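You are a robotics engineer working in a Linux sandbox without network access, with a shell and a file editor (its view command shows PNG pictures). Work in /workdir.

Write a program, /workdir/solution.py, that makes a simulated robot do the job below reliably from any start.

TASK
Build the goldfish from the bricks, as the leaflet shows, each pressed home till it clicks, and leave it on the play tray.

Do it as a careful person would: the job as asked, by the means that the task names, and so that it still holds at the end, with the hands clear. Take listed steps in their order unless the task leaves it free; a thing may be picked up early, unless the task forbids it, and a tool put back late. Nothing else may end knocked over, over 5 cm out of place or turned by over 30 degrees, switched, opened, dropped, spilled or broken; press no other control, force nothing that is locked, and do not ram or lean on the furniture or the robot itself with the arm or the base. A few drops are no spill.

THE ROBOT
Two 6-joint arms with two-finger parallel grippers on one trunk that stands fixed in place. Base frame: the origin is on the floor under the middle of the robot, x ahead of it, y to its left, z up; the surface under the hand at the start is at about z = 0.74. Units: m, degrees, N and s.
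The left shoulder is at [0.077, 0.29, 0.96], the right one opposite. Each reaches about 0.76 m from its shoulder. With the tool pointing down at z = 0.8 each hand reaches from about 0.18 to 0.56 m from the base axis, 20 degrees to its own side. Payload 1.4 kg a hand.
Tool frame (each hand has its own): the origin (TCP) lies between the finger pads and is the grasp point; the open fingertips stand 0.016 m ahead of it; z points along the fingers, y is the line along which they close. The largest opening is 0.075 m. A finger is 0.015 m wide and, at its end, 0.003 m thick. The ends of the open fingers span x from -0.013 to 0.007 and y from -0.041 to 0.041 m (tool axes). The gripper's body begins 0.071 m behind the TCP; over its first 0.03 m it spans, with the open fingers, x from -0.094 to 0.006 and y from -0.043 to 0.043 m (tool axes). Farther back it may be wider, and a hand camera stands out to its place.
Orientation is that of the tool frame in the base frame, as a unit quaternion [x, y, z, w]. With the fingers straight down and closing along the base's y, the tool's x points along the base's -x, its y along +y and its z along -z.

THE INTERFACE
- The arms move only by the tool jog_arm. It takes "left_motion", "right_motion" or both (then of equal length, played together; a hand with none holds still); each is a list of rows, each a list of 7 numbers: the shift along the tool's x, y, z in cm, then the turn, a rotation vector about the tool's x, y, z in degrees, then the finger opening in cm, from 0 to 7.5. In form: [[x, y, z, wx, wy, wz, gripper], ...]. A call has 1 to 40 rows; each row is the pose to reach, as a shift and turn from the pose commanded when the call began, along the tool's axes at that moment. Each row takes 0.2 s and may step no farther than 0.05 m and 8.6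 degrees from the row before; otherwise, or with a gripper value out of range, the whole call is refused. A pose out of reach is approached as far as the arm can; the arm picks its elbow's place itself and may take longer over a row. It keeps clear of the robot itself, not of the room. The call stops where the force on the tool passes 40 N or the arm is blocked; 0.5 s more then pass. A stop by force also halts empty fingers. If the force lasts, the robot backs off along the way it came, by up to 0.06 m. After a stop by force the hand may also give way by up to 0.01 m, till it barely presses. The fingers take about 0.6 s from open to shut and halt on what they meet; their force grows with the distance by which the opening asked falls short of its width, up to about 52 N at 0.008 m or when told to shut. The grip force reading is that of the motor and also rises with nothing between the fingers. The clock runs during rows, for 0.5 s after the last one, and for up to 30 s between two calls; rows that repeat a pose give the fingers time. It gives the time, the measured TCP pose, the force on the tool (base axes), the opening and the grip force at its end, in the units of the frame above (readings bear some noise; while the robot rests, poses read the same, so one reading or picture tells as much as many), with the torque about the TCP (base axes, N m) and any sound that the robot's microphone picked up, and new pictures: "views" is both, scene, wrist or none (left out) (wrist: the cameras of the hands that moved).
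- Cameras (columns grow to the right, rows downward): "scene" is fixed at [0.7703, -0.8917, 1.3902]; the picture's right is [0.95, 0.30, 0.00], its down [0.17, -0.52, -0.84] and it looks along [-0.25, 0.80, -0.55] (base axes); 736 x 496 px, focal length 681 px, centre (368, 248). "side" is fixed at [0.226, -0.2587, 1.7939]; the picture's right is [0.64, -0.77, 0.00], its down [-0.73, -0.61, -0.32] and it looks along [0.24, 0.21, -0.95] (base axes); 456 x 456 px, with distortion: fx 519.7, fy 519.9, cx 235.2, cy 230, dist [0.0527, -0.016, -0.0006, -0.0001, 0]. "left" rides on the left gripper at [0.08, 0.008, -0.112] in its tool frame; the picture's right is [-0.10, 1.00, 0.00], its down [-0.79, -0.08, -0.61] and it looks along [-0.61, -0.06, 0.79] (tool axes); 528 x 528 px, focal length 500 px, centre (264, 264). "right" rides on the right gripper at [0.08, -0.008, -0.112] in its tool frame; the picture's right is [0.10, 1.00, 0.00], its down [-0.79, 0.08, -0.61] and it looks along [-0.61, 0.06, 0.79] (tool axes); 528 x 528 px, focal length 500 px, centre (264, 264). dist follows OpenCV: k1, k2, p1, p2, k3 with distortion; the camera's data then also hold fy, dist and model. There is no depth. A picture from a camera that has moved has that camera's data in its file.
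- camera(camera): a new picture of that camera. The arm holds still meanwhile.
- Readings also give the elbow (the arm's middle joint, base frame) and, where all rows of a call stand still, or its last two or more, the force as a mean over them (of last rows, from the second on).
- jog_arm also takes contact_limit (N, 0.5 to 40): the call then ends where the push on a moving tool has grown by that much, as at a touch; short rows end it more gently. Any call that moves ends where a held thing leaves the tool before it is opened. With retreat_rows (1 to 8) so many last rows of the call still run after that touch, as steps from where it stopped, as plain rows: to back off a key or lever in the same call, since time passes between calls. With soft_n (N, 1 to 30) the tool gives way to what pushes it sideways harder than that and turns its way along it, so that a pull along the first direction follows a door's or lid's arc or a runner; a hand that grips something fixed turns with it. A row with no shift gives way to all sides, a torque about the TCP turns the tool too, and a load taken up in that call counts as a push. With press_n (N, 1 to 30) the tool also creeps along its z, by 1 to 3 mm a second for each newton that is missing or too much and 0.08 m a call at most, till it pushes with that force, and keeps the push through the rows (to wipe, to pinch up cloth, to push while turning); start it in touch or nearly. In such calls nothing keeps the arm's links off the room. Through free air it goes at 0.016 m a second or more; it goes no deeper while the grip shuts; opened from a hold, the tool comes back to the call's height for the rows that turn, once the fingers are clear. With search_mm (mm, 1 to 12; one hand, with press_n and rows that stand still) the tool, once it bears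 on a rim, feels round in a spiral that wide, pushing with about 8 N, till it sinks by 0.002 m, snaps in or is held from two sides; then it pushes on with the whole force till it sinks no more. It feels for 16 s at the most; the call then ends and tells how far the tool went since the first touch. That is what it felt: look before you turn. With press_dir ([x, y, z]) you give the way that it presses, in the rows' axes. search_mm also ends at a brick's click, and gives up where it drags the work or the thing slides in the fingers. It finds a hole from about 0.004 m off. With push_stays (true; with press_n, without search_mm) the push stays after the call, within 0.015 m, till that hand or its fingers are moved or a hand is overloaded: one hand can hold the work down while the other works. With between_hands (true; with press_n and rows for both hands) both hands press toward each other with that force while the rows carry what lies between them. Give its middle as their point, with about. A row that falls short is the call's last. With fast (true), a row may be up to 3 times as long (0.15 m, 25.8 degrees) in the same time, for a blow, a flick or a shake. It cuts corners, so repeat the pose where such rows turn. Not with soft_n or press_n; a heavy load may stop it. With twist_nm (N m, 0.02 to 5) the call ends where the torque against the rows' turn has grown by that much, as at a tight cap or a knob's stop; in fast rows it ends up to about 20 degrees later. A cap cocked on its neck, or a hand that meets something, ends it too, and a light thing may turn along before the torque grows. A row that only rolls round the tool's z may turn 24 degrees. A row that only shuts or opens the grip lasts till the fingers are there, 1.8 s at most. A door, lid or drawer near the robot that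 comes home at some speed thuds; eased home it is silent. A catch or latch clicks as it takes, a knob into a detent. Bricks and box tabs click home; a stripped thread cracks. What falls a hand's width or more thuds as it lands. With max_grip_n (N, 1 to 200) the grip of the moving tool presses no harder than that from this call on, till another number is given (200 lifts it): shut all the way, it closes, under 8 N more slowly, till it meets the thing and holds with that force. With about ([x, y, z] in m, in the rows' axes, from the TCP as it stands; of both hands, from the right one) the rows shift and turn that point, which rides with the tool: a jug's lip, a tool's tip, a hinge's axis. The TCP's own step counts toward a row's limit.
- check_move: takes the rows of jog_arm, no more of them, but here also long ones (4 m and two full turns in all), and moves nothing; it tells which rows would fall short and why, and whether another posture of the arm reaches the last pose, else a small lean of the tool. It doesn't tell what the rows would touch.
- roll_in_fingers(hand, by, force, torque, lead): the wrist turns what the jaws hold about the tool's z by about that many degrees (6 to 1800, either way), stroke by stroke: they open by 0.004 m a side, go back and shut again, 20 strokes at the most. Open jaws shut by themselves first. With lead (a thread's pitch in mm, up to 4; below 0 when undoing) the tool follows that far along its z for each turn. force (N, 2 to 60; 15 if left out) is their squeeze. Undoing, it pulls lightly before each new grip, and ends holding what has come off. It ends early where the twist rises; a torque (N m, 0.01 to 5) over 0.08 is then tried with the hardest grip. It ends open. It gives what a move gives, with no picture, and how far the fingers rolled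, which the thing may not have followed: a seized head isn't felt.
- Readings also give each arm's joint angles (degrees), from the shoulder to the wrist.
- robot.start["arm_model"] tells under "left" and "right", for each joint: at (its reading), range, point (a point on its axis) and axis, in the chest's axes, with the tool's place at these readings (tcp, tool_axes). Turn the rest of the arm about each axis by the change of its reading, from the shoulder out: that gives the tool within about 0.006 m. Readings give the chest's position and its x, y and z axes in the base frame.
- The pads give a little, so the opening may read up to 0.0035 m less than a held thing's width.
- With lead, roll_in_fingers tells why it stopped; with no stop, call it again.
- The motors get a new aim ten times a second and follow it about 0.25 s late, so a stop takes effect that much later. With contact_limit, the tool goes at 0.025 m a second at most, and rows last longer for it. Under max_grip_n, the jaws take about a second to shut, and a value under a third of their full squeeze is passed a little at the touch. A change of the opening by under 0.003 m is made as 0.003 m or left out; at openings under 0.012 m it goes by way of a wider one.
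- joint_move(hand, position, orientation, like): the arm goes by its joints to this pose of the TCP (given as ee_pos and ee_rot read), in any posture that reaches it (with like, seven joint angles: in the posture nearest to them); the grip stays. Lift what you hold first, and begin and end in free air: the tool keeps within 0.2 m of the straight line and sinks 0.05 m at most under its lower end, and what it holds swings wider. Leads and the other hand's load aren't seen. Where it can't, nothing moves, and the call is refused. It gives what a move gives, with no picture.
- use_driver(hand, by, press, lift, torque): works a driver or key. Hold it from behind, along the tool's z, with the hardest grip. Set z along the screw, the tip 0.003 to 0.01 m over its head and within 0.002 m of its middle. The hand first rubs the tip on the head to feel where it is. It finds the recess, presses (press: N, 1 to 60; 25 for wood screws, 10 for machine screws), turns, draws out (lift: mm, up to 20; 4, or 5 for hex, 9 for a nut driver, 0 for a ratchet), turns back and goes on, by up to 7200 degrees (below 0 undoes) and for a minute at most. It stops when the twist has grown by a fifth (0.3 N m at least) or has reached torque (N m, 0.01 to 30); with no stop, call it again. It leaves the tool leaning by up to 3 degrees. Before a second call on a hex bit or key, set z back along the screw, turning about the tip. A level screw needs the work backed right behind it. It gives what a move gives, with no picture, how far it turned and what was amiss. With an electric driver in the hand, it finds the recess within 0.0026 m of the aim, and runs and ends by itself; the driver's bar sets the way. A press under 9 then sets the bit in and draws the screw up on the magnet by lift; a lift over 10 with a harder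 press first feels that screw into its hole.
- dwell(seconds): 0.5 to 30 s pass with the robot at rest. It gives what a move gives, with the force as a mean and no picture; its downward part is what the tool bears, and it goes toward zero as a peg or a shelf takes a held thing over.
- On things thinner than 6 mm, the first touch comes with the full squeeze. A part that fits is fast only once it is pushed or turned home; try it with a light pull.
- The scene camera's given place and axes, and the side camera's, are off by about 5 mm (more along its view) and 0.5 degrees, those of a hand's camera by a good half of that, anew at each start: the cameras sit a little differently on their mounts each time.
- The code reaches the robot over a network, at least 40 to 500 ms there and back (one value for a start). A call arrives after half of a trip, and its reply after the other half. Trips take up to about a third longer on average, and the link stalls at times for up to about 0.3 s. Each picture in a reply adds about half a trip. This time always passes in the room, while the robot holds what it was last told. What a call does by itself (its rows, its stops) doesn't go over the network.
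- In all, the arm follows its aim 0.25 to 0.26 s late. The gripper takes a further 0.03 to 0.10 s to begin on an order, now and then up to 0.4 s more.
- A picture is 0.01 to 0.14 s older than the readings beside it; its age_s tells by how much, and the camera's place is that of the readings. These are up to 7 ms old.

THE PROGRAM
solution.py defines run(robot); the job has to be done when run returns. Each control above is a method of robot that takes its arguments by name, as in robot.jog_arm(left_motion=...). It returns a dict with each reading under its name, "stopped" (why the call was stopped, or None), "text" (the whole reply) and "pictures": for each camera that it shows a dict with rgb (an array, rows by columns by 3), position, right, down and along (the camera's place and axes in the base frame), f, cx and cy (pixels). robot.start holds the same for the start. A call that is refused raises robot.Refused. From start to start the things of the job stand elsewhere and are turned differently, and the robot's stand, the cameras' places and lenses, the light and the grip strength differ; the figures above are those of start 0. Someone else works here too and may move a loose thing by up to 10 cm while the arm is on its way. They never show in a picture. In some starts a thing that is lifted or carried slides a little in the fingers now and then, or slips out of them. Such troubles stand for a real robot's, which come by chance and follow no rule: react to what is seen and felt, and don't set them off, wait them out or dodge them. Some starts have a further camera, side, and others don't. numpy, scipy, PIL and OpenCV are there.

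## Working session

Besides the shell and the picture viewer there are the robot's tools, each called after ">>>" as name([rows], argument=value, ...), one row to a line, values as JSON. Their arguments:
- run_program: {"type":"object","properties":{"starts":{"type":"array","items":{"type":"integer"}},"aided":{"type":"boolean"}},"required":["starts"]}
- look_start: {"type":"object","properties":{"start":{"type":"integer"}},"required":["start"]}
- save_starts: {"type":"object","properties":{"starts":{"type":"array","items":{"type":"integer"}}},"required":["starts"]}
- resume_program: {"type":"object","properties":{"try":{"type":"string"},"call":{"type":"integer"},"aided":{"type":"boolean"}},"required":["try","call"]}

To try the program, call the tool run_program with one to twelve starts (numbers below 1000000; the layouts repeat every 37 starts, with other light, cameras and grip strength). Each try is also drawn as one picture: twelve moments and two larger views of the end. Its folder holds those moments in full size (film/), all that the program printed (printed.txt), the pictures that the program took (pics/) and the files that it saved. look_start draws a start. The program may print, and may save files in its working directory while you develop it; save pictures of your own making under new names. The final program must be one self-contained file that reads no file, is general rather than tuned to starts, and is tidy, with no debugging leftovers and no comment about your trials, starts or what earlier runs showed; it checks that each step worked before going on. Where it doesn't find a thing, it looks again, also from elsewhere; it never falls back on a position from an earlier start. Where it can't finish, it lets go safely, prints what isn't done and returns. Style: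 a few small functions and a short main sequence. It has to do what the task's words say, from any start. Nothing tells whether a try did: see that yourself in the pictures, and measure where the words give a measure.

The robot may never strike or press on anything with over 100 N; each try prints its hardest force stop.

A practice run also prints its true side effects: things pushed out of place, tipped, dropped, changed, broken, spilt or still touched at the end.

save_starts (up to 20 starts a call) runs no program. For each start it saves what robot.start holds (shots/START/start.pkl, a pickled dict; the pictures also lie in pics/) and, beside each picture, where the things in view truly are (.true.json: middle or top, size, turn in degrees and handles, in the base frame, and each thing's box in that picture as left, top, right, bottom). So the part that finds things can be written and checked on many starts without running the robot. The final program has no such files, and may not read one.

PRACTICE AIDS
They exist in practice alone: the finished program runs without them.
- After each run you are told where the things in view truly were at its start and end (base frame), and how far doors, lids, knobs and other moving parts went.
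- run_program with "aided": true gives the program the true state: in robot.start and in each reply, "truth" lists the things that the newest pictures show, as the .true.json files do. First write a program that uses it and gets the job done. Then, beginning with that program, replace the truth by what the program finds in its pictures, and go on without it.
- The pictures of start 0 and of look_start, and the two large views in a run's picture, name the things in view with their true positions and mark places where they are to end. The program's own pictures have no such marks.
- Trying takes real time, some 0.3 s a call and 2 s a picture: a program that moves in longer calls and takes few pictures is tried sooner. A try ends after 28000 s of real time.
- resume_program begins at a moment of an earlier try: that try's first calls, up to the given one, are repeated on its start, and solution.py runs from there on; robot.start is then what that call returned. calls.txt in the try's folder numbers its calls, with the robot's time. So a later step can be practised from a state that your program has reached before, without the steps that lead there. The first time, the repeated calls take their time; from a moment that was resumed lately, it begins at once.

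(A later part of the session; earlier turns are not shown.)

View /workdir/dev/contact1.png

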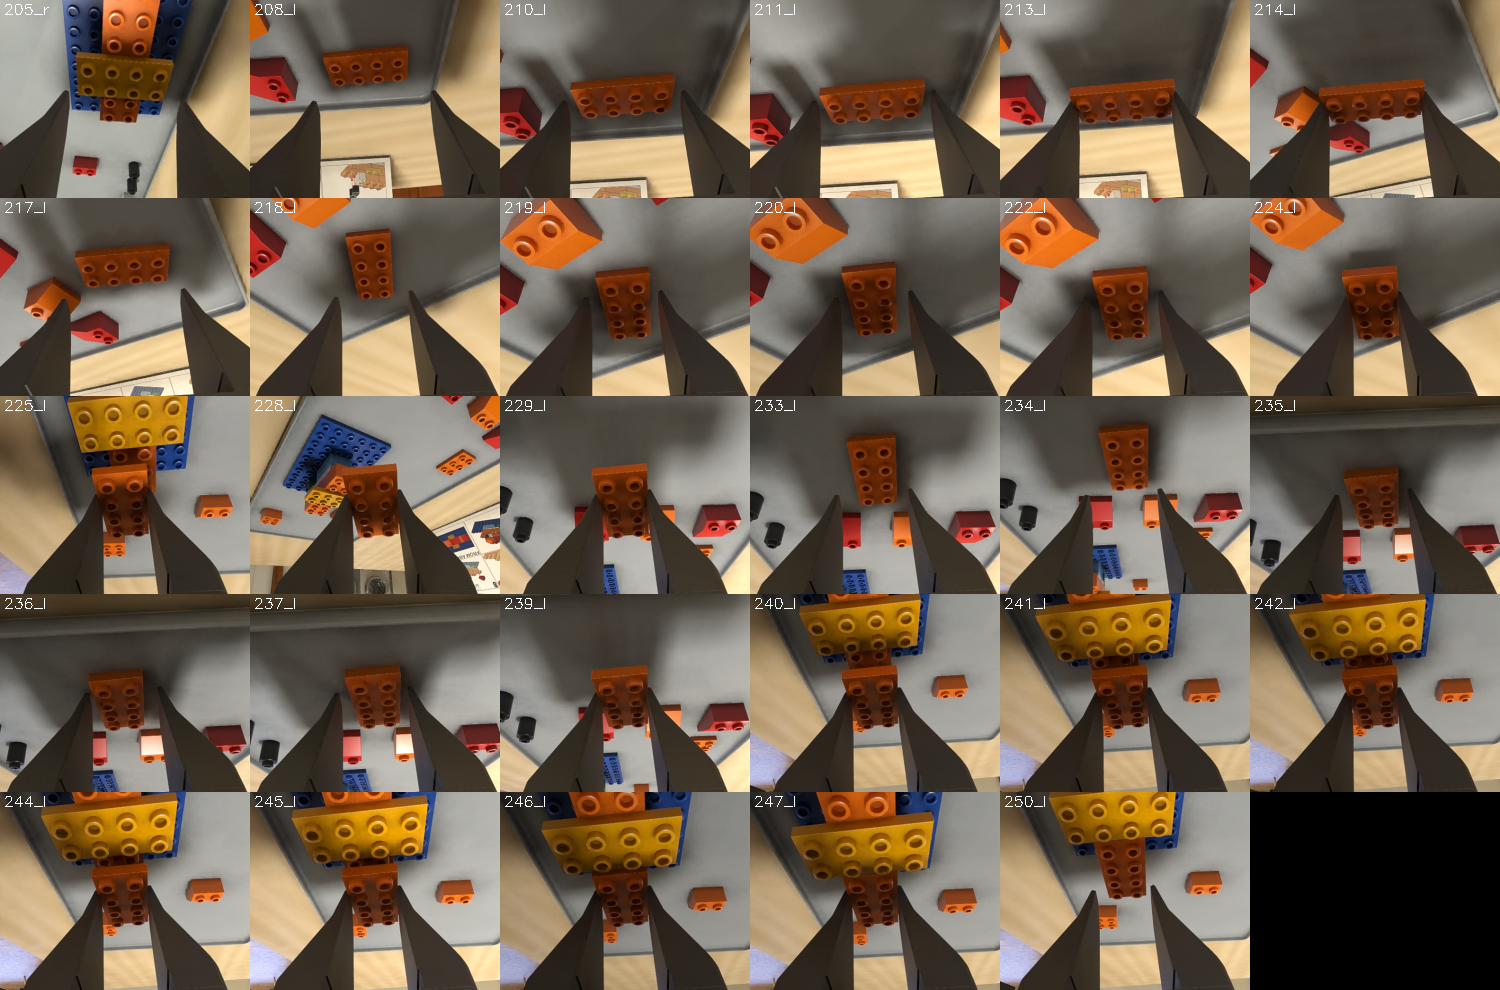

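View /workdir/dev/contact.png

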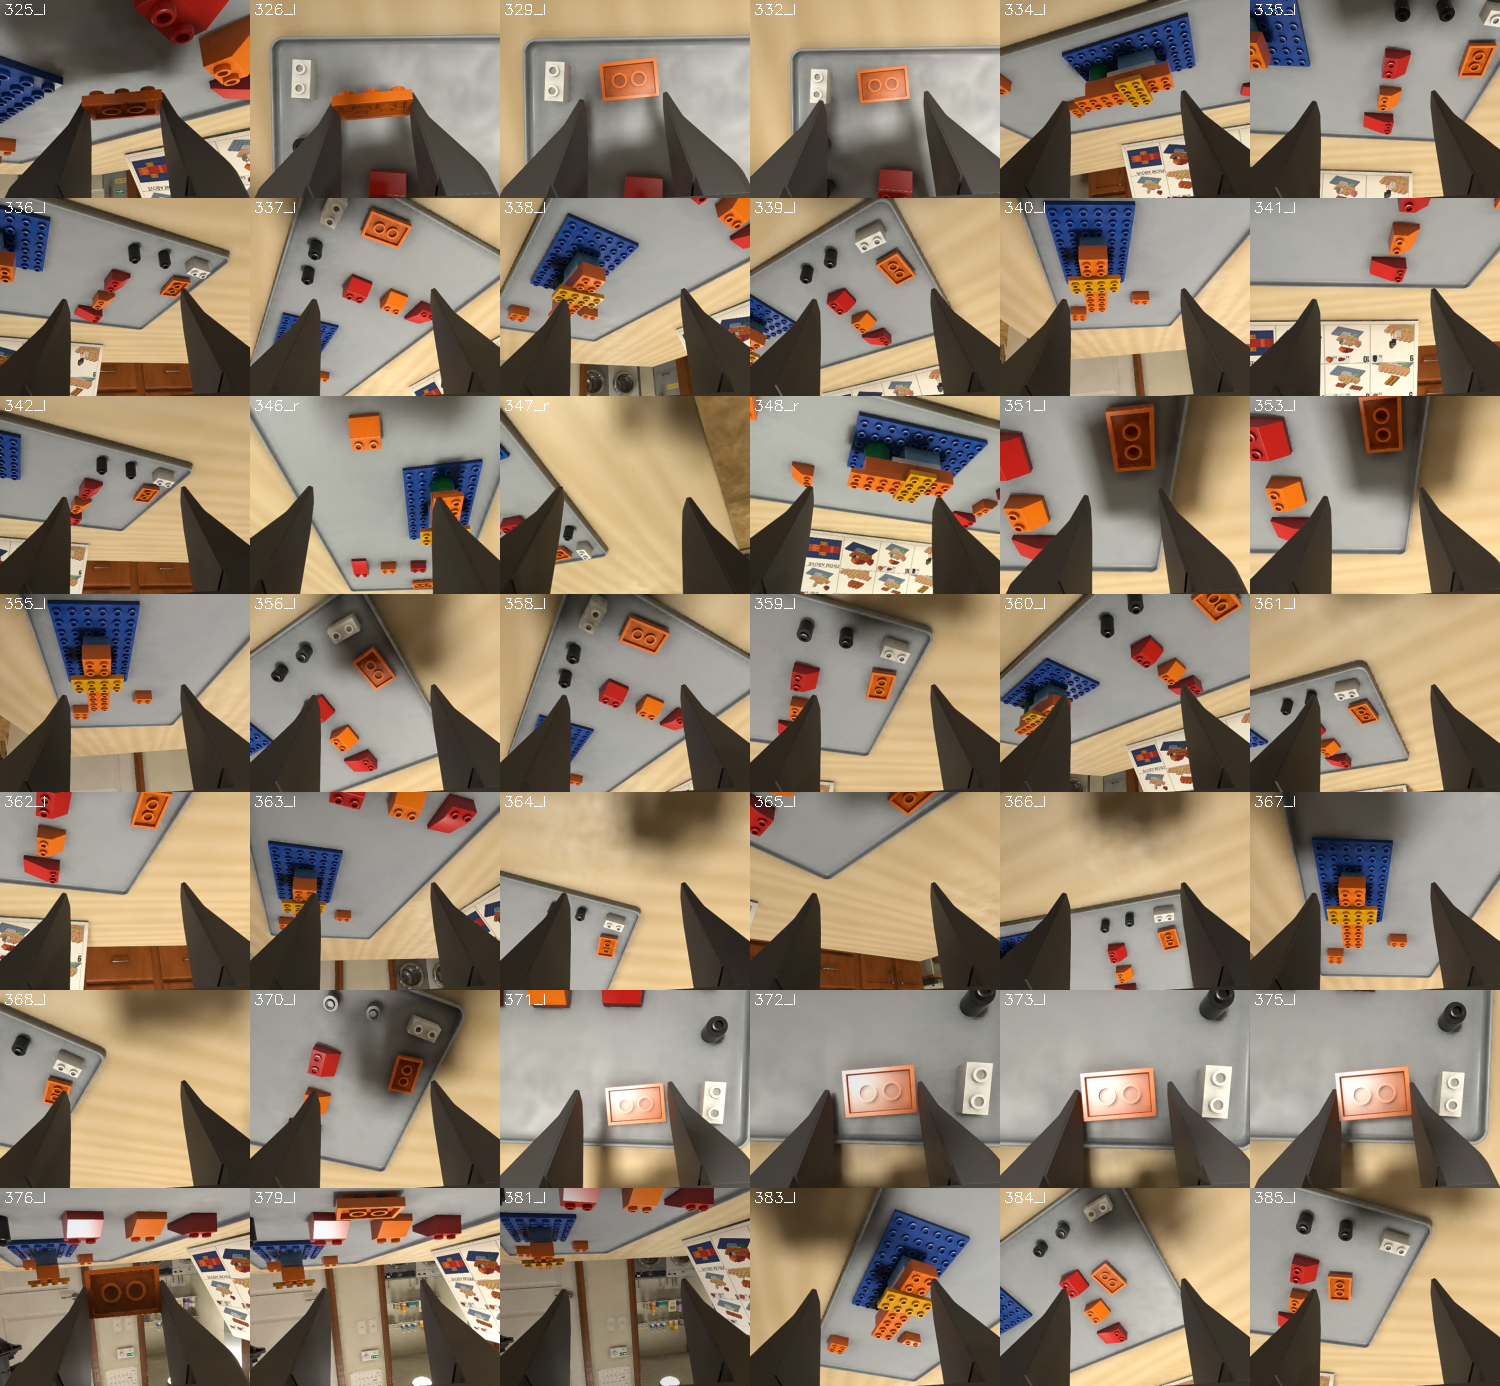

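```bash
cd /workdir && cat src/d_plan.py
```

```text
# ---------------------------------------------------------------- planning grips

TILTS = (-12, -5, 2, 9, 16, 23, 30, 36, 42, 47)
STEEPEST_FIT, LONGEST_LEVER, CLASP = 25, 0.009, 0.035
CAMERA, TRUNK = np.array([0.08, 0, -0.112, 1]), (0.195, 0.22)
TAIL_ROOT, HEAD_ROOT = -0.058, 0.033  # Along the base plate. A hard push beyond them may prise the fish apart.
LIGHT, FIRM, HARD = 14, 22, 29


@cache
def hand_points(shut, wide, grow):
    """Points on the gripper's body, its camera and its fingers as they open from `shut` to `wide`."""
    points = []
    for z in np.r_[16:-14:-3, -14:-60:-7] / 1000:
        flare = np.interp(-z, [-0.016, 0.014, 0.038, 0.056], [-0.0066, -0.032, -0.064, -0.083])
        thick = np.interp(-z, [-0.016, 0.0114, 0.03, 0.056], [0.0026, 0.0075, 0.0147, 0.03])
        points += [(x, side * y, z) for x in np.linspace(flare - grow, 0.006 + grow, 5)
                   for y in np.linspace(shut / 2 - 0.001, wide / 2 + thick + grow, 3) for side in (1, -1)]
    body = np.mgrid[-0.1:0.014:7j, -0.06:0.06:7j, -0.1:-0.058:2j]
    camera = np.mgrid[0.066:0.112:4j, -0.028:0.028:4j, -0.144:-0.1:4j]
    wrist = np.mgrid[-0.12:0.03:2j, -0.075:0.075:2j, -0.18:0:1j]
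    return np.vstack([points, *(grid.reshape(3, -1).T for grid in (body, camera, wrist))])


def clear_of(parts, points, grow=0.0):
    return not any(shape.touches(apply(inv(pose), points), grow) for shape, pose in parts)


def hidden_share(things, shape, pose, cameras):
    """For each camera position, how much of a brick the things hide."""
    spots = apply(pose, shape.middle + shape.extent * list(product((-0.7, 0.7), (-0.7, 0.7), [0.3])))
    return np.mean([np.any([other.hides(apply(inv(place), cameras), apply(inv(place), spot), 0.002)
                            for other, place in things], axis=0) for spot in spots], axis=0)


def hindrance(scene, brick, pose, tools):
    """For each tool pose, the cost of not seeing all of the brick, and of a fingertip that may meet the tray's rim."""
    cameras = (tools @ CAMERA)[..., :3].reshape(-1, 3)
    hidden = hidden_share(scene.things(brick), brick.shape, pose, cameras).reshape(tools.shape[:-2])
    gaps = np.abs(TRAY_HALF - np.abs(apply(inv(scene.tray) @ pose, brick.shape.corners)[:, :2])).min(0)
    crowded = np.abs(tools[..., :3, 1] @ scene.tray[:3, :2]) @ np.interp(gaps, [0.009, 0.015], [4, 0])
    return 12 * hidden ** 2 + crowded * (tools[..., 2, 3] + FINGERTIP * tools[..., 2, 2] < TRAY_TOP + PLATE)


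class Grip:
    """A way to hold something: the tool's pose in the thing's axes, and how awkward that is."""

    def __init__(self, yaw, tilt, tip, width, cost, play=0.007, above=0.0):
        self.yaw, self.tilt, self.width, self.wide = yaw, tilt, width, min(width + 2 * play, WIDEST)
        self.tip = np.array(tip) + 0.006 * abs(np.sin(np.radians(tilt))) * UP
        self.pose = frame(pointing(yaw, tilt), self.tip) @ flat(0, 0, -FINGERTIP)
        self.approach, self.by_stud, self.midway = raised(self.pose, above), above < 0, not above and tip[2] > PLATE
        self.cost = cost + min((tilt - 6) ** 2 / 400, abs(tilt - 6) / 10)

    def wear(self, options):
        """Makes this grip and those like it dearer, so that a fresh try tends to go another way."""
        for grip in [self] + [option for option in options if option.yaw == self.yaw]:
            grip.cost += 0.35


def tabulate(options, pose=np.eye(4)):
    """The tool poses and the costs of these grips on a thing at this pose."""
    return pose @ np.array([grip.pose for grip in options]), np.array([grip.cost for grip in options])


@cache
def grips(shape):
    """The ways to take an upright brick by its sides; an eye may be taken by its stud, too."""
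    found = []
    for yaw in range(0, 360, 30 if shape.form == 'round' else 90):
        length, width = 2 * shape.extent[:2][::-1 if yaw % 180 else 1]
        by_lip = shape.form == 'slope' and yaw % 180
        heights = [0.0012] if shape.height == PLATE or by_lip else [0.007] if shape is EYE else [0.007, 0.011]
        shifts = (0, -0.008, 0.008) if length > 0.04 else (0, -0.002, 0.002) if length < 0.02 else (0,)
        for tilt, height, shift in product(TILTS, heights, shifts):
            tip = turn('z', yaw) @ (shift, 0, height)
            found.append(Grip(yaw, tilt, tip, width, 0.3 * (height > 0.01) + 0.4 * (width > 0.04) + 2 * bool(by_lip)))
        if shape is EYE:
            tip = (shape.height + 0.0002) * UP
            found += [Grip(yaw, tilt, tip, 2 * STUD_RADIUS, 1.5 + abs(tilt) / 10, 0.009, -0.0035)
                      for tilt in TILTS if abs(tilt) < 20]
    return found


def tipping_tilts(shape):
    """The steepest tilts with which to set a brick down, the best first. A plate has to be tipped beyond its edge."""
    return [60] * (shape.height == PLATE) + [max(TILTS)]


def leftover_lean(tilt, steepest):
    """How far a brick that is held at this tilt still leans when the hand has turned it as upright as it can."""
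    return tilt - np.clip(tilt, -36, steepest)


@cache
def odd_grips(shape):
    """The ways to take a brick by its sides from any direction, at need only by one end."""
    found = []
    for yaw, tilt in product(range(0, 360, 15 if shape.form == 'round' else 90), range(-175, 180, 8)):
        length, width = 2 * shape.extent[:2][::-1 if yaw % 180 else 1]
        height = PLATE if shape.form == 'slope' and yaw % 180 else shape.height
        way = pointing(yaw, tilt)[:, 2]
        inside = min(length / norm(way[:2]), height / abs(way[2])) / 2
        tips = [((0.012 - inside) * way, 0), ((0.006 - inside) * way, 1.5)] \
            + [((0.005 - length / 2) * unit(way * (1, 1, 0)), 3)] * (shape.form != 'round')
        futile = max(abs(leftover_lean(tilt, tipping_tilts(shape)[0])) - 35, 0) / 5
        found += [Grip(yaw, tilt, tip + (height / 2 - 0.006 * norm(way[:2])) * UP, width, cost + futile, 0.005)
                  for tip, cost in tips]
    return found


def bearable_push(spot):
    return LIGHT if spot[0] < TAIL_ROOT - 0.001 else HARD if spot[0] < HEAD_ROOT else FIRM


class Step:
    """One brick of the leaflet: the studs that take it, the ways off its neighbours and the grips that fit there."""

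    def __init__(self, shape, place, earlier):
        self.shape, self.place, self.balks = shape, place, 0
        self.near = [(other, inv(place) @ pose) for other, pose in alone(BASE) + earlier]
        studs = np.vstack([apply(pose, np.insert(other.studs, 2, other.height, 1)) for other, pose in self.near])
        self.studs = studs[(np.abs(studs) < (*shape.extent[:2], 0.001)).all(1)]
        overhang = max(TAIL_ROOT - apply(place, self.studs.mean(0))[0], 0)
        self.centre = self.studs.mean(0) + overhang * place[0, :3]
        top = (*self.centre[:2].clip(shape.studs.min(0), shape.studs.max(0)), shape.height + STUD_HEIGHT + 0.001)
        top, foot, side = apply(place, np.array([top, (shape.extent[0], 0, PLATE + 0.009), (-PITCH / 4, 0, PLATE)]))
        self.presses = [(top, 0.0, bearable_push(top))]
        if shape.form == 'slope':
            self.presses.append((foot, 0.0, FIRM) if overhang else (side, CLASP, HARD))
        flanks = shape.edges[:, :3] * (1, 1, 0) + PLATE / 2 * UP
        ways = np.array([(1, 0, 0), (-1, 0, 0), (0, 1, 0), (0, -1, 0)])
        self.leans = [lean for lean in 0.3 * np.ptp(self.studs, axis=0) * ways
                      if norm(lean) > 0.001 and bearable_push(apply(place, self.centre + lean)) == HARD]
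        level = [(other, pose) for other, pose in self.near if abs(pose[2, 3]) < 0.001]
        self.ways = ways[[not clear_of(level, flanks - 0.002 * way) for way in ways]]
        self.grips = [grip for grip in grips(shape) if grip.tilt < STEEPEST_FIT
                      and self.lever(grip) < LONGEST_LEVER and self.allows(grip, 0.001)]
        self.tools = np.array([grip.pose for grip in self.grips])
        self.drawbacks = np.array([60 * self.lever(grip) + self.tightness(grip) for grip in self.grips])

    def costs(self):
        return self.drawbacks + [grip.cost for grip in self.grips]

    def lever(self, grip):
        return norm((grip.tip - self.centre)[:2])

    def tightness(self, grip):
        return sum(cost for margin, cost in ((0.002, 2), (0.003, 0.7)) if grip.midway and not self.allows(grip, margin))

    def allows(self, grip, margin):
        """A grip midway up a brick needs its margin downward as well."""
        return self.suits(raised(grip.pose, -margin * grip.midway), grip.width, margin)

    def suits(self, tool, width, margin=0.0):
        """Whether the hand, at this pose in the brick's axes, keeps off what is built already."""
        return clear_of(self.near, apply(tool, hand_points(width, width + 0.004, margin)))


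def strain(arm, tools):
    """How awkward it is for an arm to work at each tool pose and a little above it; infinite if it can't."""
    tools = arm.as_read(tools)
    spare = np.minimum(leeway(arm.hand, tools), leeway(arm.hand, raised(tools, 0.025)) + 0.3)
    spare *= (np.abs(tools @ CAMERA)[..., :2] > TRUNK).any(-1)
    return np.interp(spare, [0.45, 1, 1.6], [7, 1, 0], left=np.inf)


def cheapest(costs):
    """The indices of the finite costs, the lowest first."""
    order = np.argsort(costs, axis=None)[:np.isfinite(costs).sum()]
    return zip(*np.unravel_index(order, np.shape(costs)))


def seat_costs(arm, step, base):
    """By grip, the cost of fitting a brick. Into a corner it has to be drawn along the plane of the arm."""
    seat = base @ step.place
    slants = step.ways @ seat[:3, :3].T @ arm.swing(seat)[:, 0]
    crosswise = min(slants.max(initial=0), -slants.min(initial=0))
    askew = inverse(arm.hand, seat @ step.tools)[:, 4]
    return strain(arm, seat @ step.tools) + step.costs() + 15 * crosswise + (askew / 20) ** 2


def direct_costs(scene, step, pose):
    """By arm, spin and grip: the cost of taking a brick from `pose` to its seat without changing the grip."""
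    sources = spins(step.shape, pose)[:, None] @ step.tools
    seats = np.array([seat_costs(arm, step, scene.base) for arm in scene.arms])
    seats[seats > seats.min() + max(3.5, 2.5 * step.balks)] = np.inf
    fussy = 6 * np.array([grip.by_stud for grip in step.grips])  # These close best across the plane of the arm.
    return np.array([strain(arm, sources) + seat + fussy * np.abs(sources[..., :3, 1] @ arm.swing(pose)[:, 0])
                     for arm, seat in zip(scene.arms, seats)])


def direct_route(scene, step, brick, pose):
    """Arm, grip and source pose for fitting the brick in one go if it lay at `pose`, or None."""
    extra = hindrance(scene, brick, pose, spins(step.shape, pose)[:, None] @ step.tools)
    for hand, spin, number in cheapest(direct_costs(scene, step, pose) + np.where(extra < 5, extra, np.inf)):
        grip, source = step.grips[number], spins(step.shape, pose)[spin]
        if scene.room_for(grip, source, brick) and scene.room_for(grip, scene.base @ step.place, brick, model=False):
            return scene.arms[hand], grip, source
    return None


def ferry_route(scene, brick, options, target):
    """Arm, grip and source pose for moving a loose brick to the target, or None."""
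    tools, costs = tabulate(options)
    sources = spins(brick.shape, brick.pose)
    costs = costs + hindrance(scene, brick, brick.pose, sources[:, None] @ tools)
    costs = [strain(arm, sources[:, None] @ tools) + strain(arm, target @ tools) + costs for arm in scene.arms]
    for hand, spin, number in cheapest(np.array(costs)):
        if scene.room_for(options[number], sources[spin], brick) and scene.room_for(options[number], target, brick):
            return scene.arms[hand], options[number], sources[spin]
    return None


def detour(scene, step, brick):
    """A route to a free spot from which the brick can be fitted in one go, and the pose for it there, if any."""
    stops, cramped = scene.free_places(brick, yaw_of(scene.base) + np.arange(0, brick.shape.period, 30))
    options = [grip for grip in grips(brick.shape) if norm(grip.tip[:2]) < 0.001 and not grip.by_stud]
    tools, costs = tabulate(options)
    sources = spins(brick.shape, brick.pose)[:, None] @ tools
    extra = hindrance(scene, brick, brick.pose, sources)
    fetch = [(strain(arm, sources) + extra).min(0) + costs for arm in scene.arms]
    totals = [min((cost + strain(arm, stop @ tools)).min() for arm, cost in zip(scene.arms, fetch))
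              + direct_costs(scene, step, stop).min() + norm((stop - brick.pose)[:2, 3]) for stop in stops]
    for number, in cheapest(totals + cramped):
        route = ferry_route(scene, brick, options, stops[number])
        if route and direct_route(scene, step, brick, stops[number]):
            return route, stops[number]
    return None, None


def rescue_route(scene, brick):
    """Arm, grip and source pose for picking up a brick that lies awkwardly, from near its top if possible, or None."""
    options = odd_grips(brick.shape)
    tools, costs = tabulate(options, brick.pose)
    slant = np.interp(np.degrees(np.arccos(-tools[:, 2, 2].clip(-1, 1))), [42, 50], [0, 2], right=np.inf)
    costs += slant + hindrance(scene, brick, brick.pose, tools)
    for hand, number in cheapest(np.array([strain(arm, tools) + costs for arm in scene.arms])):
        if scene.room_for(options[number], brick.pose, brick):
            return scene.arms[hand], options[number], brick.pose
    return None


def leaning(load, angle):
    """A held brick's pose over the table when it leans between the fingers, with the camera off the table."""
    tool = inv(load.pose)
    lean = frame(tool[:3, :3] @ turn('y', angle) @ tool[:3, :3].T)
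    points = np.vstack([load.shape.edges[:, :3], apply(tool, CAMERA[:3] + (0.032, 0, 0.012))])
    return flat(*-apply(lean, load.shape.middle)[:2], -apply(lean, points)[:, 2].min()) @ lean


def parking_place(scene, arm):
    """A free pose on the tray at which the arm can set its brick down, and take it anew if it isn't upright yet."""
    load, tool, here = arm.load, inv(arm.load.pose), arm.tool()[:3, 3]
    places, cramped = scene.free_places(load, range(0, 360, 15))
    far = 4 * norm(places[:, :3, 3] - here, axis=1) + 12 * norm(places[:, :3, 3] - ROOT[arm.hand], axis=1)
    for steepest in tipping_tilts(load.shape):
        lean = leftover_lean(np.degrees(np.arctan2(-tool[2, 0], -tool[2, 2])), steepest)
        stops, anew = places @ leaning(load, lean), tool @ frame(turn('y', np.clip(lean, -76, 76)))
        points = np.vstack([apply(pose, hand_points(arm.width(), arm.width() + 0.014, 0.002)) for pose in (tool, anew)])
        for number, in cheapest(np.maximum(strain(arm, stops @ tool), strain(arm, stops @ anew)) + far + cramped):
            if scene.clear(apply(stops[number], points) + 0.004 * UP):
                return stops[number]
    raise Trouble(f"there is no room to set the {load.shape.name} down")


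def tamping_route(scene, spot, width):
    """Arm and grip for pressing the model down at a spot, by fingertips or by its sides; None if it is covered."""
    options = [Grip(yaw, tilt, spot, width, 0, *((0.007, 0.0) if width else (0.0023, 0.005)))
               for yaw in range(0, 360, 180 if width else 30) for tilt in TILTS[1:6]]
    tools, costs = tabulate(options)
    for hand, number in cheapest(np.array([strain(arm, scene.base @ tools) + costs
                                           + 3 * norm((arm.tool() - scene.base)[:3, 3]) for arm in scene.arms])):
        if scene.room_for(options[number], scene.base):
            return scene.arms[hand], options[number]
    return None


@cache
def plate_grips(built):
    """The ways to take the base plate by a short run of its studs, or by the fish if so many bricks are built in."""
    found = [Grip(yaw, tilt, place[:3, 3] + (shift, 0, 0.009), CLASP, 2 - 15 * place[2, 3])
             for (shape, place), yaw, tilt, shift in product(LEAFLET[4:built], (0, 180), TILTS, (-0.008, 0, 0.008))
             if shape.form == 'box' and shape.height > PLATE and len(shape.studs) > 2]
    for yaw, tilt, (x, y) in product(range(0, 360, 90), TILTS[1:7], BASE.studs):
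        if (np.abs((x, y)) + np.abs(turn('z', yaw)[:2, 1]) * PITCH < BASE.extent[:2]).all():
            tip = np.array([x, y, PLATE + 0.0004]) + turn('z', yaw) @ (0.004 * np.clip(tilt / 20, -1, 1), 0, 0)
            found.append(Grip(yaw, tilt, tip, 2 * (PITCH + STUD_RADIUS), 15 * np.hypot(x, y) + abs(tilt) / 15, 0.002))
    return found


def plate_route(scene, target):
    """Arm and grip for sliding the base plate to the target, or None."""
    options = plate_grips(len(scene.built) - 1)
    tools, costs = tabulate(options)
    bricks = [(shape, pose) for shape, pose in scene.things() if shape is not BASE]
    for hand, number in cheapest(np.array([strain(arm, scene.base @ tools) + strain(arm, target @ tools) + costs
                                           for arm in scene.arms])):
        grip = options[number]
        if clear_of(bricks, apply(scene.base @ grip.pose, hand_points(grip.width, grip.wide, 0.004))) \
                and scene.room_for(grip, target, model=False):
            return scene.arms[hand], grip
    return None


def workload(scene, steps):
    """A function that tells how much work the steps would be with the base plate at a given pose."""
    lying = [[brick.pose for brick in scene.loose if brick.shape is step.shape] for step in steps]
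    fetch = [[np.min([strain(arm, spins(step.shape, pose)[:, None] @ step.tools).min(0) for pose in poses]
                     + [np.full(len(step.grips), 2.5)], axis=0) + step.costs() for step, poses in zip(steps, lying)]
             for arm in scene.arms]
    tools = np.vstack([step.place @ step.tools for step in steps])
    firsts = np.cumsum([0] + [len(step.grips) for step in steps[:-1]])

    def work(base):
        costs = np.minimum(*(np.hstack(cost) + strain(arm, base @ tools) for arm, cost in zip(scene.arms, fetch)))
        return np.minimum.reduceat(costs, firsts).clip(None, 40).sum()
    return work
```

```bash
cd /workdir && cat dev/tap.py dev/trace.py dev/e101.py dev/common.py; ls dev | tr '\n' ' '
```

```text
import pickle, time, traceback
class Tap:
    """dev only: records every call"""
    def __init__(s, robot):
        s._r, s.start, s.Refused, s.t0 = robot, robot.start, robot.Refused, time.time()
        s.log = [('start', {}, s.slim(robot.start), 0, 0)]; s.notes = []
    def slim(s, r):
        return {**r, 'pictures': {k: {a: b for a, b in p.items() if a != 'rgb'} for k, p in (r.get('pictures') or {}).items()}}
    def __getattr__(s, name):
        def call(**kw):
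            t = time.time(); r = getattr(s._r, name)(**kw); s.log.append((name, kw, s.slim(r), t - s.t0, time.time() - t)); return r
        return call
    def note(s, *a): s.notes.append((len(s.log) - 1,) + a)
    def save(s):
        pickle.dump((s.log, s.notes), open('log.pkl', 'wb'))
        print('real time', round(time.time() - s.t0), 'in calls', round(sum(l[4] for l in s.log)), 'calls', len(s.log), 'pictures', sum(len(l[2]['pictures']) for l in s.log), 'clock', s.log[-1][2].get('clock'))
np.set_printoptions(precision=2, suppress=True, linewidth=170)
def mm(T): 
    e = untwist(T); return np.r_[e[:3] * 1000, np.degrees(e[3:])]
def extra(r): return [l for l in r['text'].split('\n') if not l.startswith(('left_', 'right_', 'chest', 'clock', 'left joints', 'right joints'))], r['stopped']
import sys as _sys, copy as _copy
_G = globals(); _R = {}
def say(*a): print(len(_R['r'].log) - 1, *a, flush=True, file=_R['f'])
def _wrap(owner, name, after=None, before=None):
    f = owner[name] if isinstance(owner, dict) else getattr(owner, name)
    def g(*a, **k):
        if before: before(*a, **k)
        try: r = f(*a, **k)
        except Trouble as e:
            if not getattr(e, 'told', 0): e.told = 1; say('TROUBLE in', name, e)
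            raise
        if after: after(r, *a, **k)
        return r
    if isinstance(owner, dict): owner[name] = g
    else: setattr(owner, name, g)
def xy(p): return None if p is None else np.r_[p[:3, 3] * 1000, yaw_of(p), lean_of(p)].round(1)
def _state(job):
    sc = job.scene; sh = [s for s, _ in LEAFLET]
    if sc is None: return None
    return dict(tray=sc.tray, base=sc.base, built=[(sh.index(s), p) for s, p in sc.built[1:]], loose=[(sh.index(b.shape), b.pose, b.score) for b in sc.loose], hand=job.arm and job.arm.hand, merit=sc.merit,
                arms={a.hand: dict(error=a.error, offset=a.offset.copy(), mount=a.mount, command=a.command, opening=a.opening, clicks=a.clicks, lags=a.lags.copy(), load=a.load and (sh.index(a.load.shape), a.load.pose, a.load.score)) for a in job.arms})
def _note(tag): _R['r'].note(tag, _state(_R['job']))
_wrap(Job, '__init__', lambda r, job, robot: _R.update(job=job))
_wrap(Arm, 'view', lambda r, a: _note('view'))
_wrap(Arm, 'play', lambda r, a, *x, **k: [say('   ', l) for l in extra(a.reply)[0] if not l.startswith('stops so')])
_wrap(Arm, 'level', lambda r, a, *x: say('level', a.hand, mm(frame(a.error))[3:], a.offset * 1e3, xy(r)))
_wrap(_G, 'fit', lambda r, *a, **k: _R.update(merit=round(r[1], 2), off=round(1000 * norm(np.cross(apply(r[0] - a[2], a[1][0][0].middle), unit((r[0] - a[0].pose)[:3, 3]))), 2)))
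_wrap(_G, 'calibrate', lambda r, *a: say('mount', mm(r[0]), round(r[1], 2)))
_wrap(_G, 'find_tray', lambda r, *a: say('tray', xy(r[0]), round(r[1], 2)))
_wrap(_G, 'find_model', lambda r, *a: say('find_model', xy(r[0]), round(r[1], 2)))
_wrap(_G, 'note_bricks', lambda r, job, *a, **k: say('noted', job.arm.hand, len(job.scene.loose), 'of', len(job.left_to_do()), [(b.shape.name, round(float(b.score), 2)) for b in job.scene.loose if b.score < .68]))
_wrap(_G, 'see_brick', lambda r, sc, v, b, pose, wide: say('  see', b.shape.name, mm(inv(pose) @ r), _R['merit']))
_wrap(_G, 'see_model'); _wrap(_G, 'see_load', lambda r, a, *x: say('    load', mm(inv(_R['lp']) @ a.load.pose), round(a.load.score, 2)), lambda a, *x: _R.update(lp=a.load.pose)); _wrap(_G, 'recover', None, lambda j, **k: (_note('recover'), say('RECOVER'))); _wrap(_G, 'fetch'); _wrap(_G, 'travel')
_wrap(_G, 'straddle', lambda r, sc, a, grip, *x: say('  straddled', mm(inv(grip.pose) @ inv(r) @ a.tool())))
_wrap(_G, 'take', lambda a, job, b, route, *x: say('  held', mm(route[1].pose @ a.load.pose), round(a.load.score, 2), a.width()),
      lambda job, b, route, *x: say(' take', b.shape.name, route[0].hand, 'yaw', round(yaw_of(route[1].pose @ flat(0, 0, 0, 90)) - 90), 'tilt', route[1].tilt, 'tip', route[1].tip * 1000, 'at', xy(route[2])))
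_wrap(_G, 'put_down', None, lambda sc, a, pose, *x: say(' put_down', xy(pose)))
_wrap(_G, 'shift_plate', lambda r, job, *a: say('plate', xy(job.scene.base)))
_wrap(_G, 'add_brick', lambda r, job, st: say('DONE', len(job.scene.built) - 1, 'unclicked', job.unclicked(), 'merit', round(job.scene.merit, 2), 'clock', job.arm.reply['clock'], 'real', round(time.time() - _R['r'].t0)),
      lambda job, st: (_note('step'), say('STEP', len(job.scene.built), st.shape.name)))
def _look(r, s, *a, **k):
    say('   ', _sys._getframe(2).f_code.co_name.replace('press', 'press_h')[:7].ljust(7), np.array([s.out * 1e3, s.across * 1e3, s.up * 1e3, s.gap * 1e3, s.turned, lean_of(inv(s.seat) @ s.brick)]), 'd', round(s.depth * 1e3, 2), 'm', round(s.arm.load.score, 2), round(s.scene.merit, 2), 'F', (s.arm.reply.get(s.arm.hand + '_mean force') or s.arm.value('ft_force'))[2])
_wrap(Seating, 'look', _look)
_wrap(Seating, 'come_near', lambda r, s: say('  attempt aim', round(s.aim * 1e3, 1), round(s.drift * 1e3, 2), 'away', s.arm.axes() @ s.away, 'side', s.side, 'q', s.arm.joints().round()))
_wrap(_G, 'tamp', lambda r, job, a, g, most: say(' tamped', (g.tip[:2] / PITCH + (5, 3)).round(1), round(g.tip[2] * 1000), 'clasp' if g.width else 'tip', most, 'unclicked', job.unclicked()))
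_wrap(_G, 'feel_for_stud', lambda r, a: say('  felt', a.width()))
_wrap(_G, 'rescue_route', lambda r, *a: say('  rescue')); _wrap(_G, 'make_room', None, lambda *a: say('MAKE ROOM')); _wrap(_G, 'prepare'); _wrap(_G, 'check_latest', lambda r, job: say('  checked', _R['merit'], _R['off'], job.unclicked())); _wrap(Seating, 'find_seat'); _wrap(_G, 'free_hand')
_wrap(_G, 'note_stray', lambda r, job, v, s: say('strays', [(b.shape.name, round(float(b.score), 2), xy(b.pose)) for b in job.scene.loose if b.astray() or b.score < .7]))
_run = run
def run(robot):
    robot = _R['r'] = Tap(robot); _R['f'] = open('trace.txt', 'w')
    try: _run(robot)
    except Exception: traceback.print_exc(file=_sys.stdout)
    finally: robot.save(); print('BUILT', _R['job'].scene and len(_R['job'].scene.built) - 1)
"""true places of the bricks in the model, averaged over many poses"""
from common import *
from solution import *
from scipy.optimize import least_squares
import pickle
NAMES=['green round brick','light blue two-by-three brick','green round plate','white two-by-four building plate','orange two-by-four brick','orange two-by-three brick','yellow two-by-four building plate','orange two-by-four building plate','orange two-by-three building plate','orange two-by-two sloped brick','orange two-by-two brick','red two-by-two sloped brick','white one-by-two brick','black round brick','black round brick','red two-by-three sloped brick','orange two-by-two sloped brick']
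NAMES=['blue base plate']+NAMES
NOM=np.array([apply(p,s.middle) for s,p in alone(BASE)+LEAFLET])
def kabsch(a,b):
    r=Rotation.align_vectors(b-b.mean(0),a-a.mean(0))[0].as_matrix(); return frame(r,b.mean(0)-r@a.mean(0))
def solve(path):
    obs=[]
    for T in pickle.load(open(path,'rb')):
        T=[t for t in T if t['name'] in NAMES and 'centre' in t]
        u=[(NAMES.index(t['name']),t['centre']) for t in T if NAMES.count(t['name'])==1]
        if len(u)<6: continue
        P=kabsch(NOM[[i for i,_ in u]],np.array([c for _,c in u])); W=apply(P,NOM)
        o={}
        for t in T:
            d=norm(W-t['centre'],axis=1); i=d.argmin()
            if d[i]<.004: o[i]=np.array(t['centre'])
        obs.append(o)
    est=NOM.copy()
    for _ in range(8):
        S=[[] for _ in NOM]
        for o in obs:
            k=list(o); P=kabsch(est[k],np.array([o[i] for i in k]))
            for i in k: S[i].append(apply(inv(P),o[i]))
        est=np.array([np.mean(s,0) if s else n for s,n in zip(S,NOM)])
    return (est-NOM)*1000,[len(s) for s in S]
R=[solve(p) for p in sys.argv[1:]]
for i,n in enumerate(NAMES):
    print(f'{i:2d} {n[:32]:32s}',' | '.join(' '.join(f'{x:5.2f}' for x in (r[0][i]-r[0][0]*(0,0,1)))+f' n{r[1][i]:3d}' for r in R))
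import sys; sys.path.insert(0,'/workdir/dev')
import pickle, json, glob, os, time, cv2, numpy as np
np.set_printoptions(precision=2, suppress=True, linewidth=190)
NAMES={'blue base plate':'blue 6x10 plate','light blue two-by-three brick':'light blue 2x3 brick','green round brick':'green 2x2 round brick','white two-by-four building plate':'white 2x4 plate','green round plate':'green 2x2 round plate','orange two-by-four brick':'orange 2x4 brick','orange two-by-three brick':'orange 2x3 brick','yellow two-by-four building plate':'yellow 2x4 plate','orange two-by-three building plate':'orange 2x3 plate','orange two-by-four building plate':'orange 2x4 plate','orange two-by-two brick':'orange 2x2 brick','orange two-by-two sloped brick':'orange 2x2 sloped brick','red two-by-two sloped brick':'red 2x2 sloped brick','white one-by-two brick':'white 1x2 brick','black round brick':'black 1x1 round brick'}
def start(s): return pickle.load(open(f'/workdir/shots/{s}/start.pkl','rb'))
def truth(s):
    T={}
    for f in glob.glob(f'/workdir/shots/{s}/pics/*.true.json'):
        for t in json.load(open(f))['things']: T[NAMES.get(t['name'],t['name'])]=t
    return T
SHOTS=sorted(int(d) for d in os.listdir('/workdir/shots'))
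def sheet(tiles,n,path='/workdir/dev/v.png'):
    tiles=list(tiles); tiles+=[tiles[0]*0]*(-len(tiles)%n)
    cv2.imwrite(path,np.vstack([np.hstack(tiles[i:i+n]) for i in range(0,len(tiles),n)])[...,::-1])
def load_run(d):
    """log, notes and a function that gives call i's picture of a camera"""
    d=glob.glob(f'/workdir/runs/{d}')[0]
    log,notes=pickle.load(open(d+'/log.pkl','rb')); index={}
    for f in sorted(glob.glob(d+'/pics/*.json')):
        j=json.load(open(f))
        if 'position' in j: index[(f.split('_')[-1][:-5],tuple(j['position']),j.get('age_s'))]=f[:-5]+'.png'
    def pic(i,c):
        p=dict(log[i][2]['pictures'][c]); p['rgb']=cv2.imread(index[(c,tuple(p['position']),p.get('age_s'))])[...,::-1]; return p
    return log,notes,pic
def replay(d,i):
    """view, scene and load (shape, world pose) as they were when call i's picture was first looked at"""
    import solution as S
    log,notes,pic=load_run(d) if isinstance(d,str) else d
    st=[n for n in notes if n[0]==i and n[1]=='view'][0][2]; h=st['hand']; A=st['arms'][h]
    class R: start=log[i][2]
    arms=[S.Arm(R,x) for x in S.HANDS]
    for a in arms: B=st['arms'][a.hand]; a.error,a.mount,a.offset=B['error'],B['mount'],B.get('offset',a.offset)
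    a=arms[S.HANDS.index(h)]; a.reply={**log[i][2],'pictures':{h:pic(i,h)}}
    sc=S.Scene(arms,st['tray'],st['base']); sc.loose=[S.Brick(S.LEAFLET[k][0],p,s) for k,p,s in st['loose']]; sc.merit=st.get('merit',.6)
    sc.built=S.alone(S.BASE)+(S.LEAFLET[:st['built']-1] if isinstance(st['built'],int) else [(S.LEAFLET[k][0],p) for k,p in st['built']])
    a.load=A['load'] and S.Brick(S.LEAFLET[A['load'][0]][0],*A['load'][1:])
    return a.view(),sc,a
def draw(v,items,box=None,k=2,gain=1):
    """items: (parts, pose, colour[, others])"""
    import solution as S
    x0,y0,x1,y1=box or (0,0,528,400)
    im=cv2.resize(np.uint8(255*(v.rgb[y0:y1,x0:x1]/255)**(1/gain)),None,fx=k,fy=k,interpolation=cv2.INTER_CUBIC)
    for parts,pose,col,*o in items:
        e=S.visible_edges(v,parts,pose,*o)
        for p in ((v.show(S.apply(pose,e[:,:3]))-(x0,y0)+.5)*k-.5).round().astype(int):
            if 0<=p[0]<im.shape[1] and 0<=p[1]<im.shape[0]: im[p[1],p[0]]=col
    return im
arm0.py c_arm_old.py common.py contact.png contact.py contact1.png drop.py e1.py e10.py e100.py e101.py e11.py e12.py e13.out e13.py e14.py e15.py e16.py e17.py e18.py e19.py e2.pkl e2.py e20.py e21.py e22.py e23.py e24.py e25.py e26.py e3.py e30.py e31.py e32.py e33.py e34.py e35.py e36.py e37.py e4.py e40.py e41.py e42.py e43.py e44.py e45.py e46.py e47.py e48.py e49.py e5.py e50.py e51.py e52.py e53.py e53b.py e54.py e55.py e56.py e57.py e58.py e59.py e6.py e60.py e61.py e62.py e63.py e7.py e70.py e71.py e72.py e73.py e74.py e75.py e76.py e77.py e78.py e8.py e80.py e81.py e82.py e83.py e84.py e85.py e86.py e87.py e88.py e89.py e9.py e90.py e91.py e92.py e93.py e94.py e95.py e96.py e97.py e98.py e99.py ed.py kin.py leaf.pkl lg.py lint.py m1.py m10.py m2.py m3.py m4.py m5.py m6.py m7.py m8.py m9.pkl m9.py m_0.png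 m_1.png m_2.png mkset.py mounts.pkl o0 o1 p1.py p2.py p20.py p21.py p22.py p23.py p24.py p25.py p26.py p27.py p28.py resume.py s1.log s2.log short.py show.py solution.py solution_019_full.py solution_049.py src_015 src_016 src_017 src_018 src_019 src_036 src_037 src_049 stray_577.pkl stray_578.pkl stray_580.pkl stray_581.pkl stray_582.pkl stray_583.pkl stray_584.pkl stray_585.pkl stray_lab.pkl sumr.py tap.py tr.sh trace.py ts.sh up_a.pkl up_b.pkl v.png v0.png v1.png v2.png views.pkl vis0.py x0.py x1.py x10.py x11.py x12.py x13.py x2.py x3.py x4.py x5.py x6.py x7.py x8.py x9.py 
```

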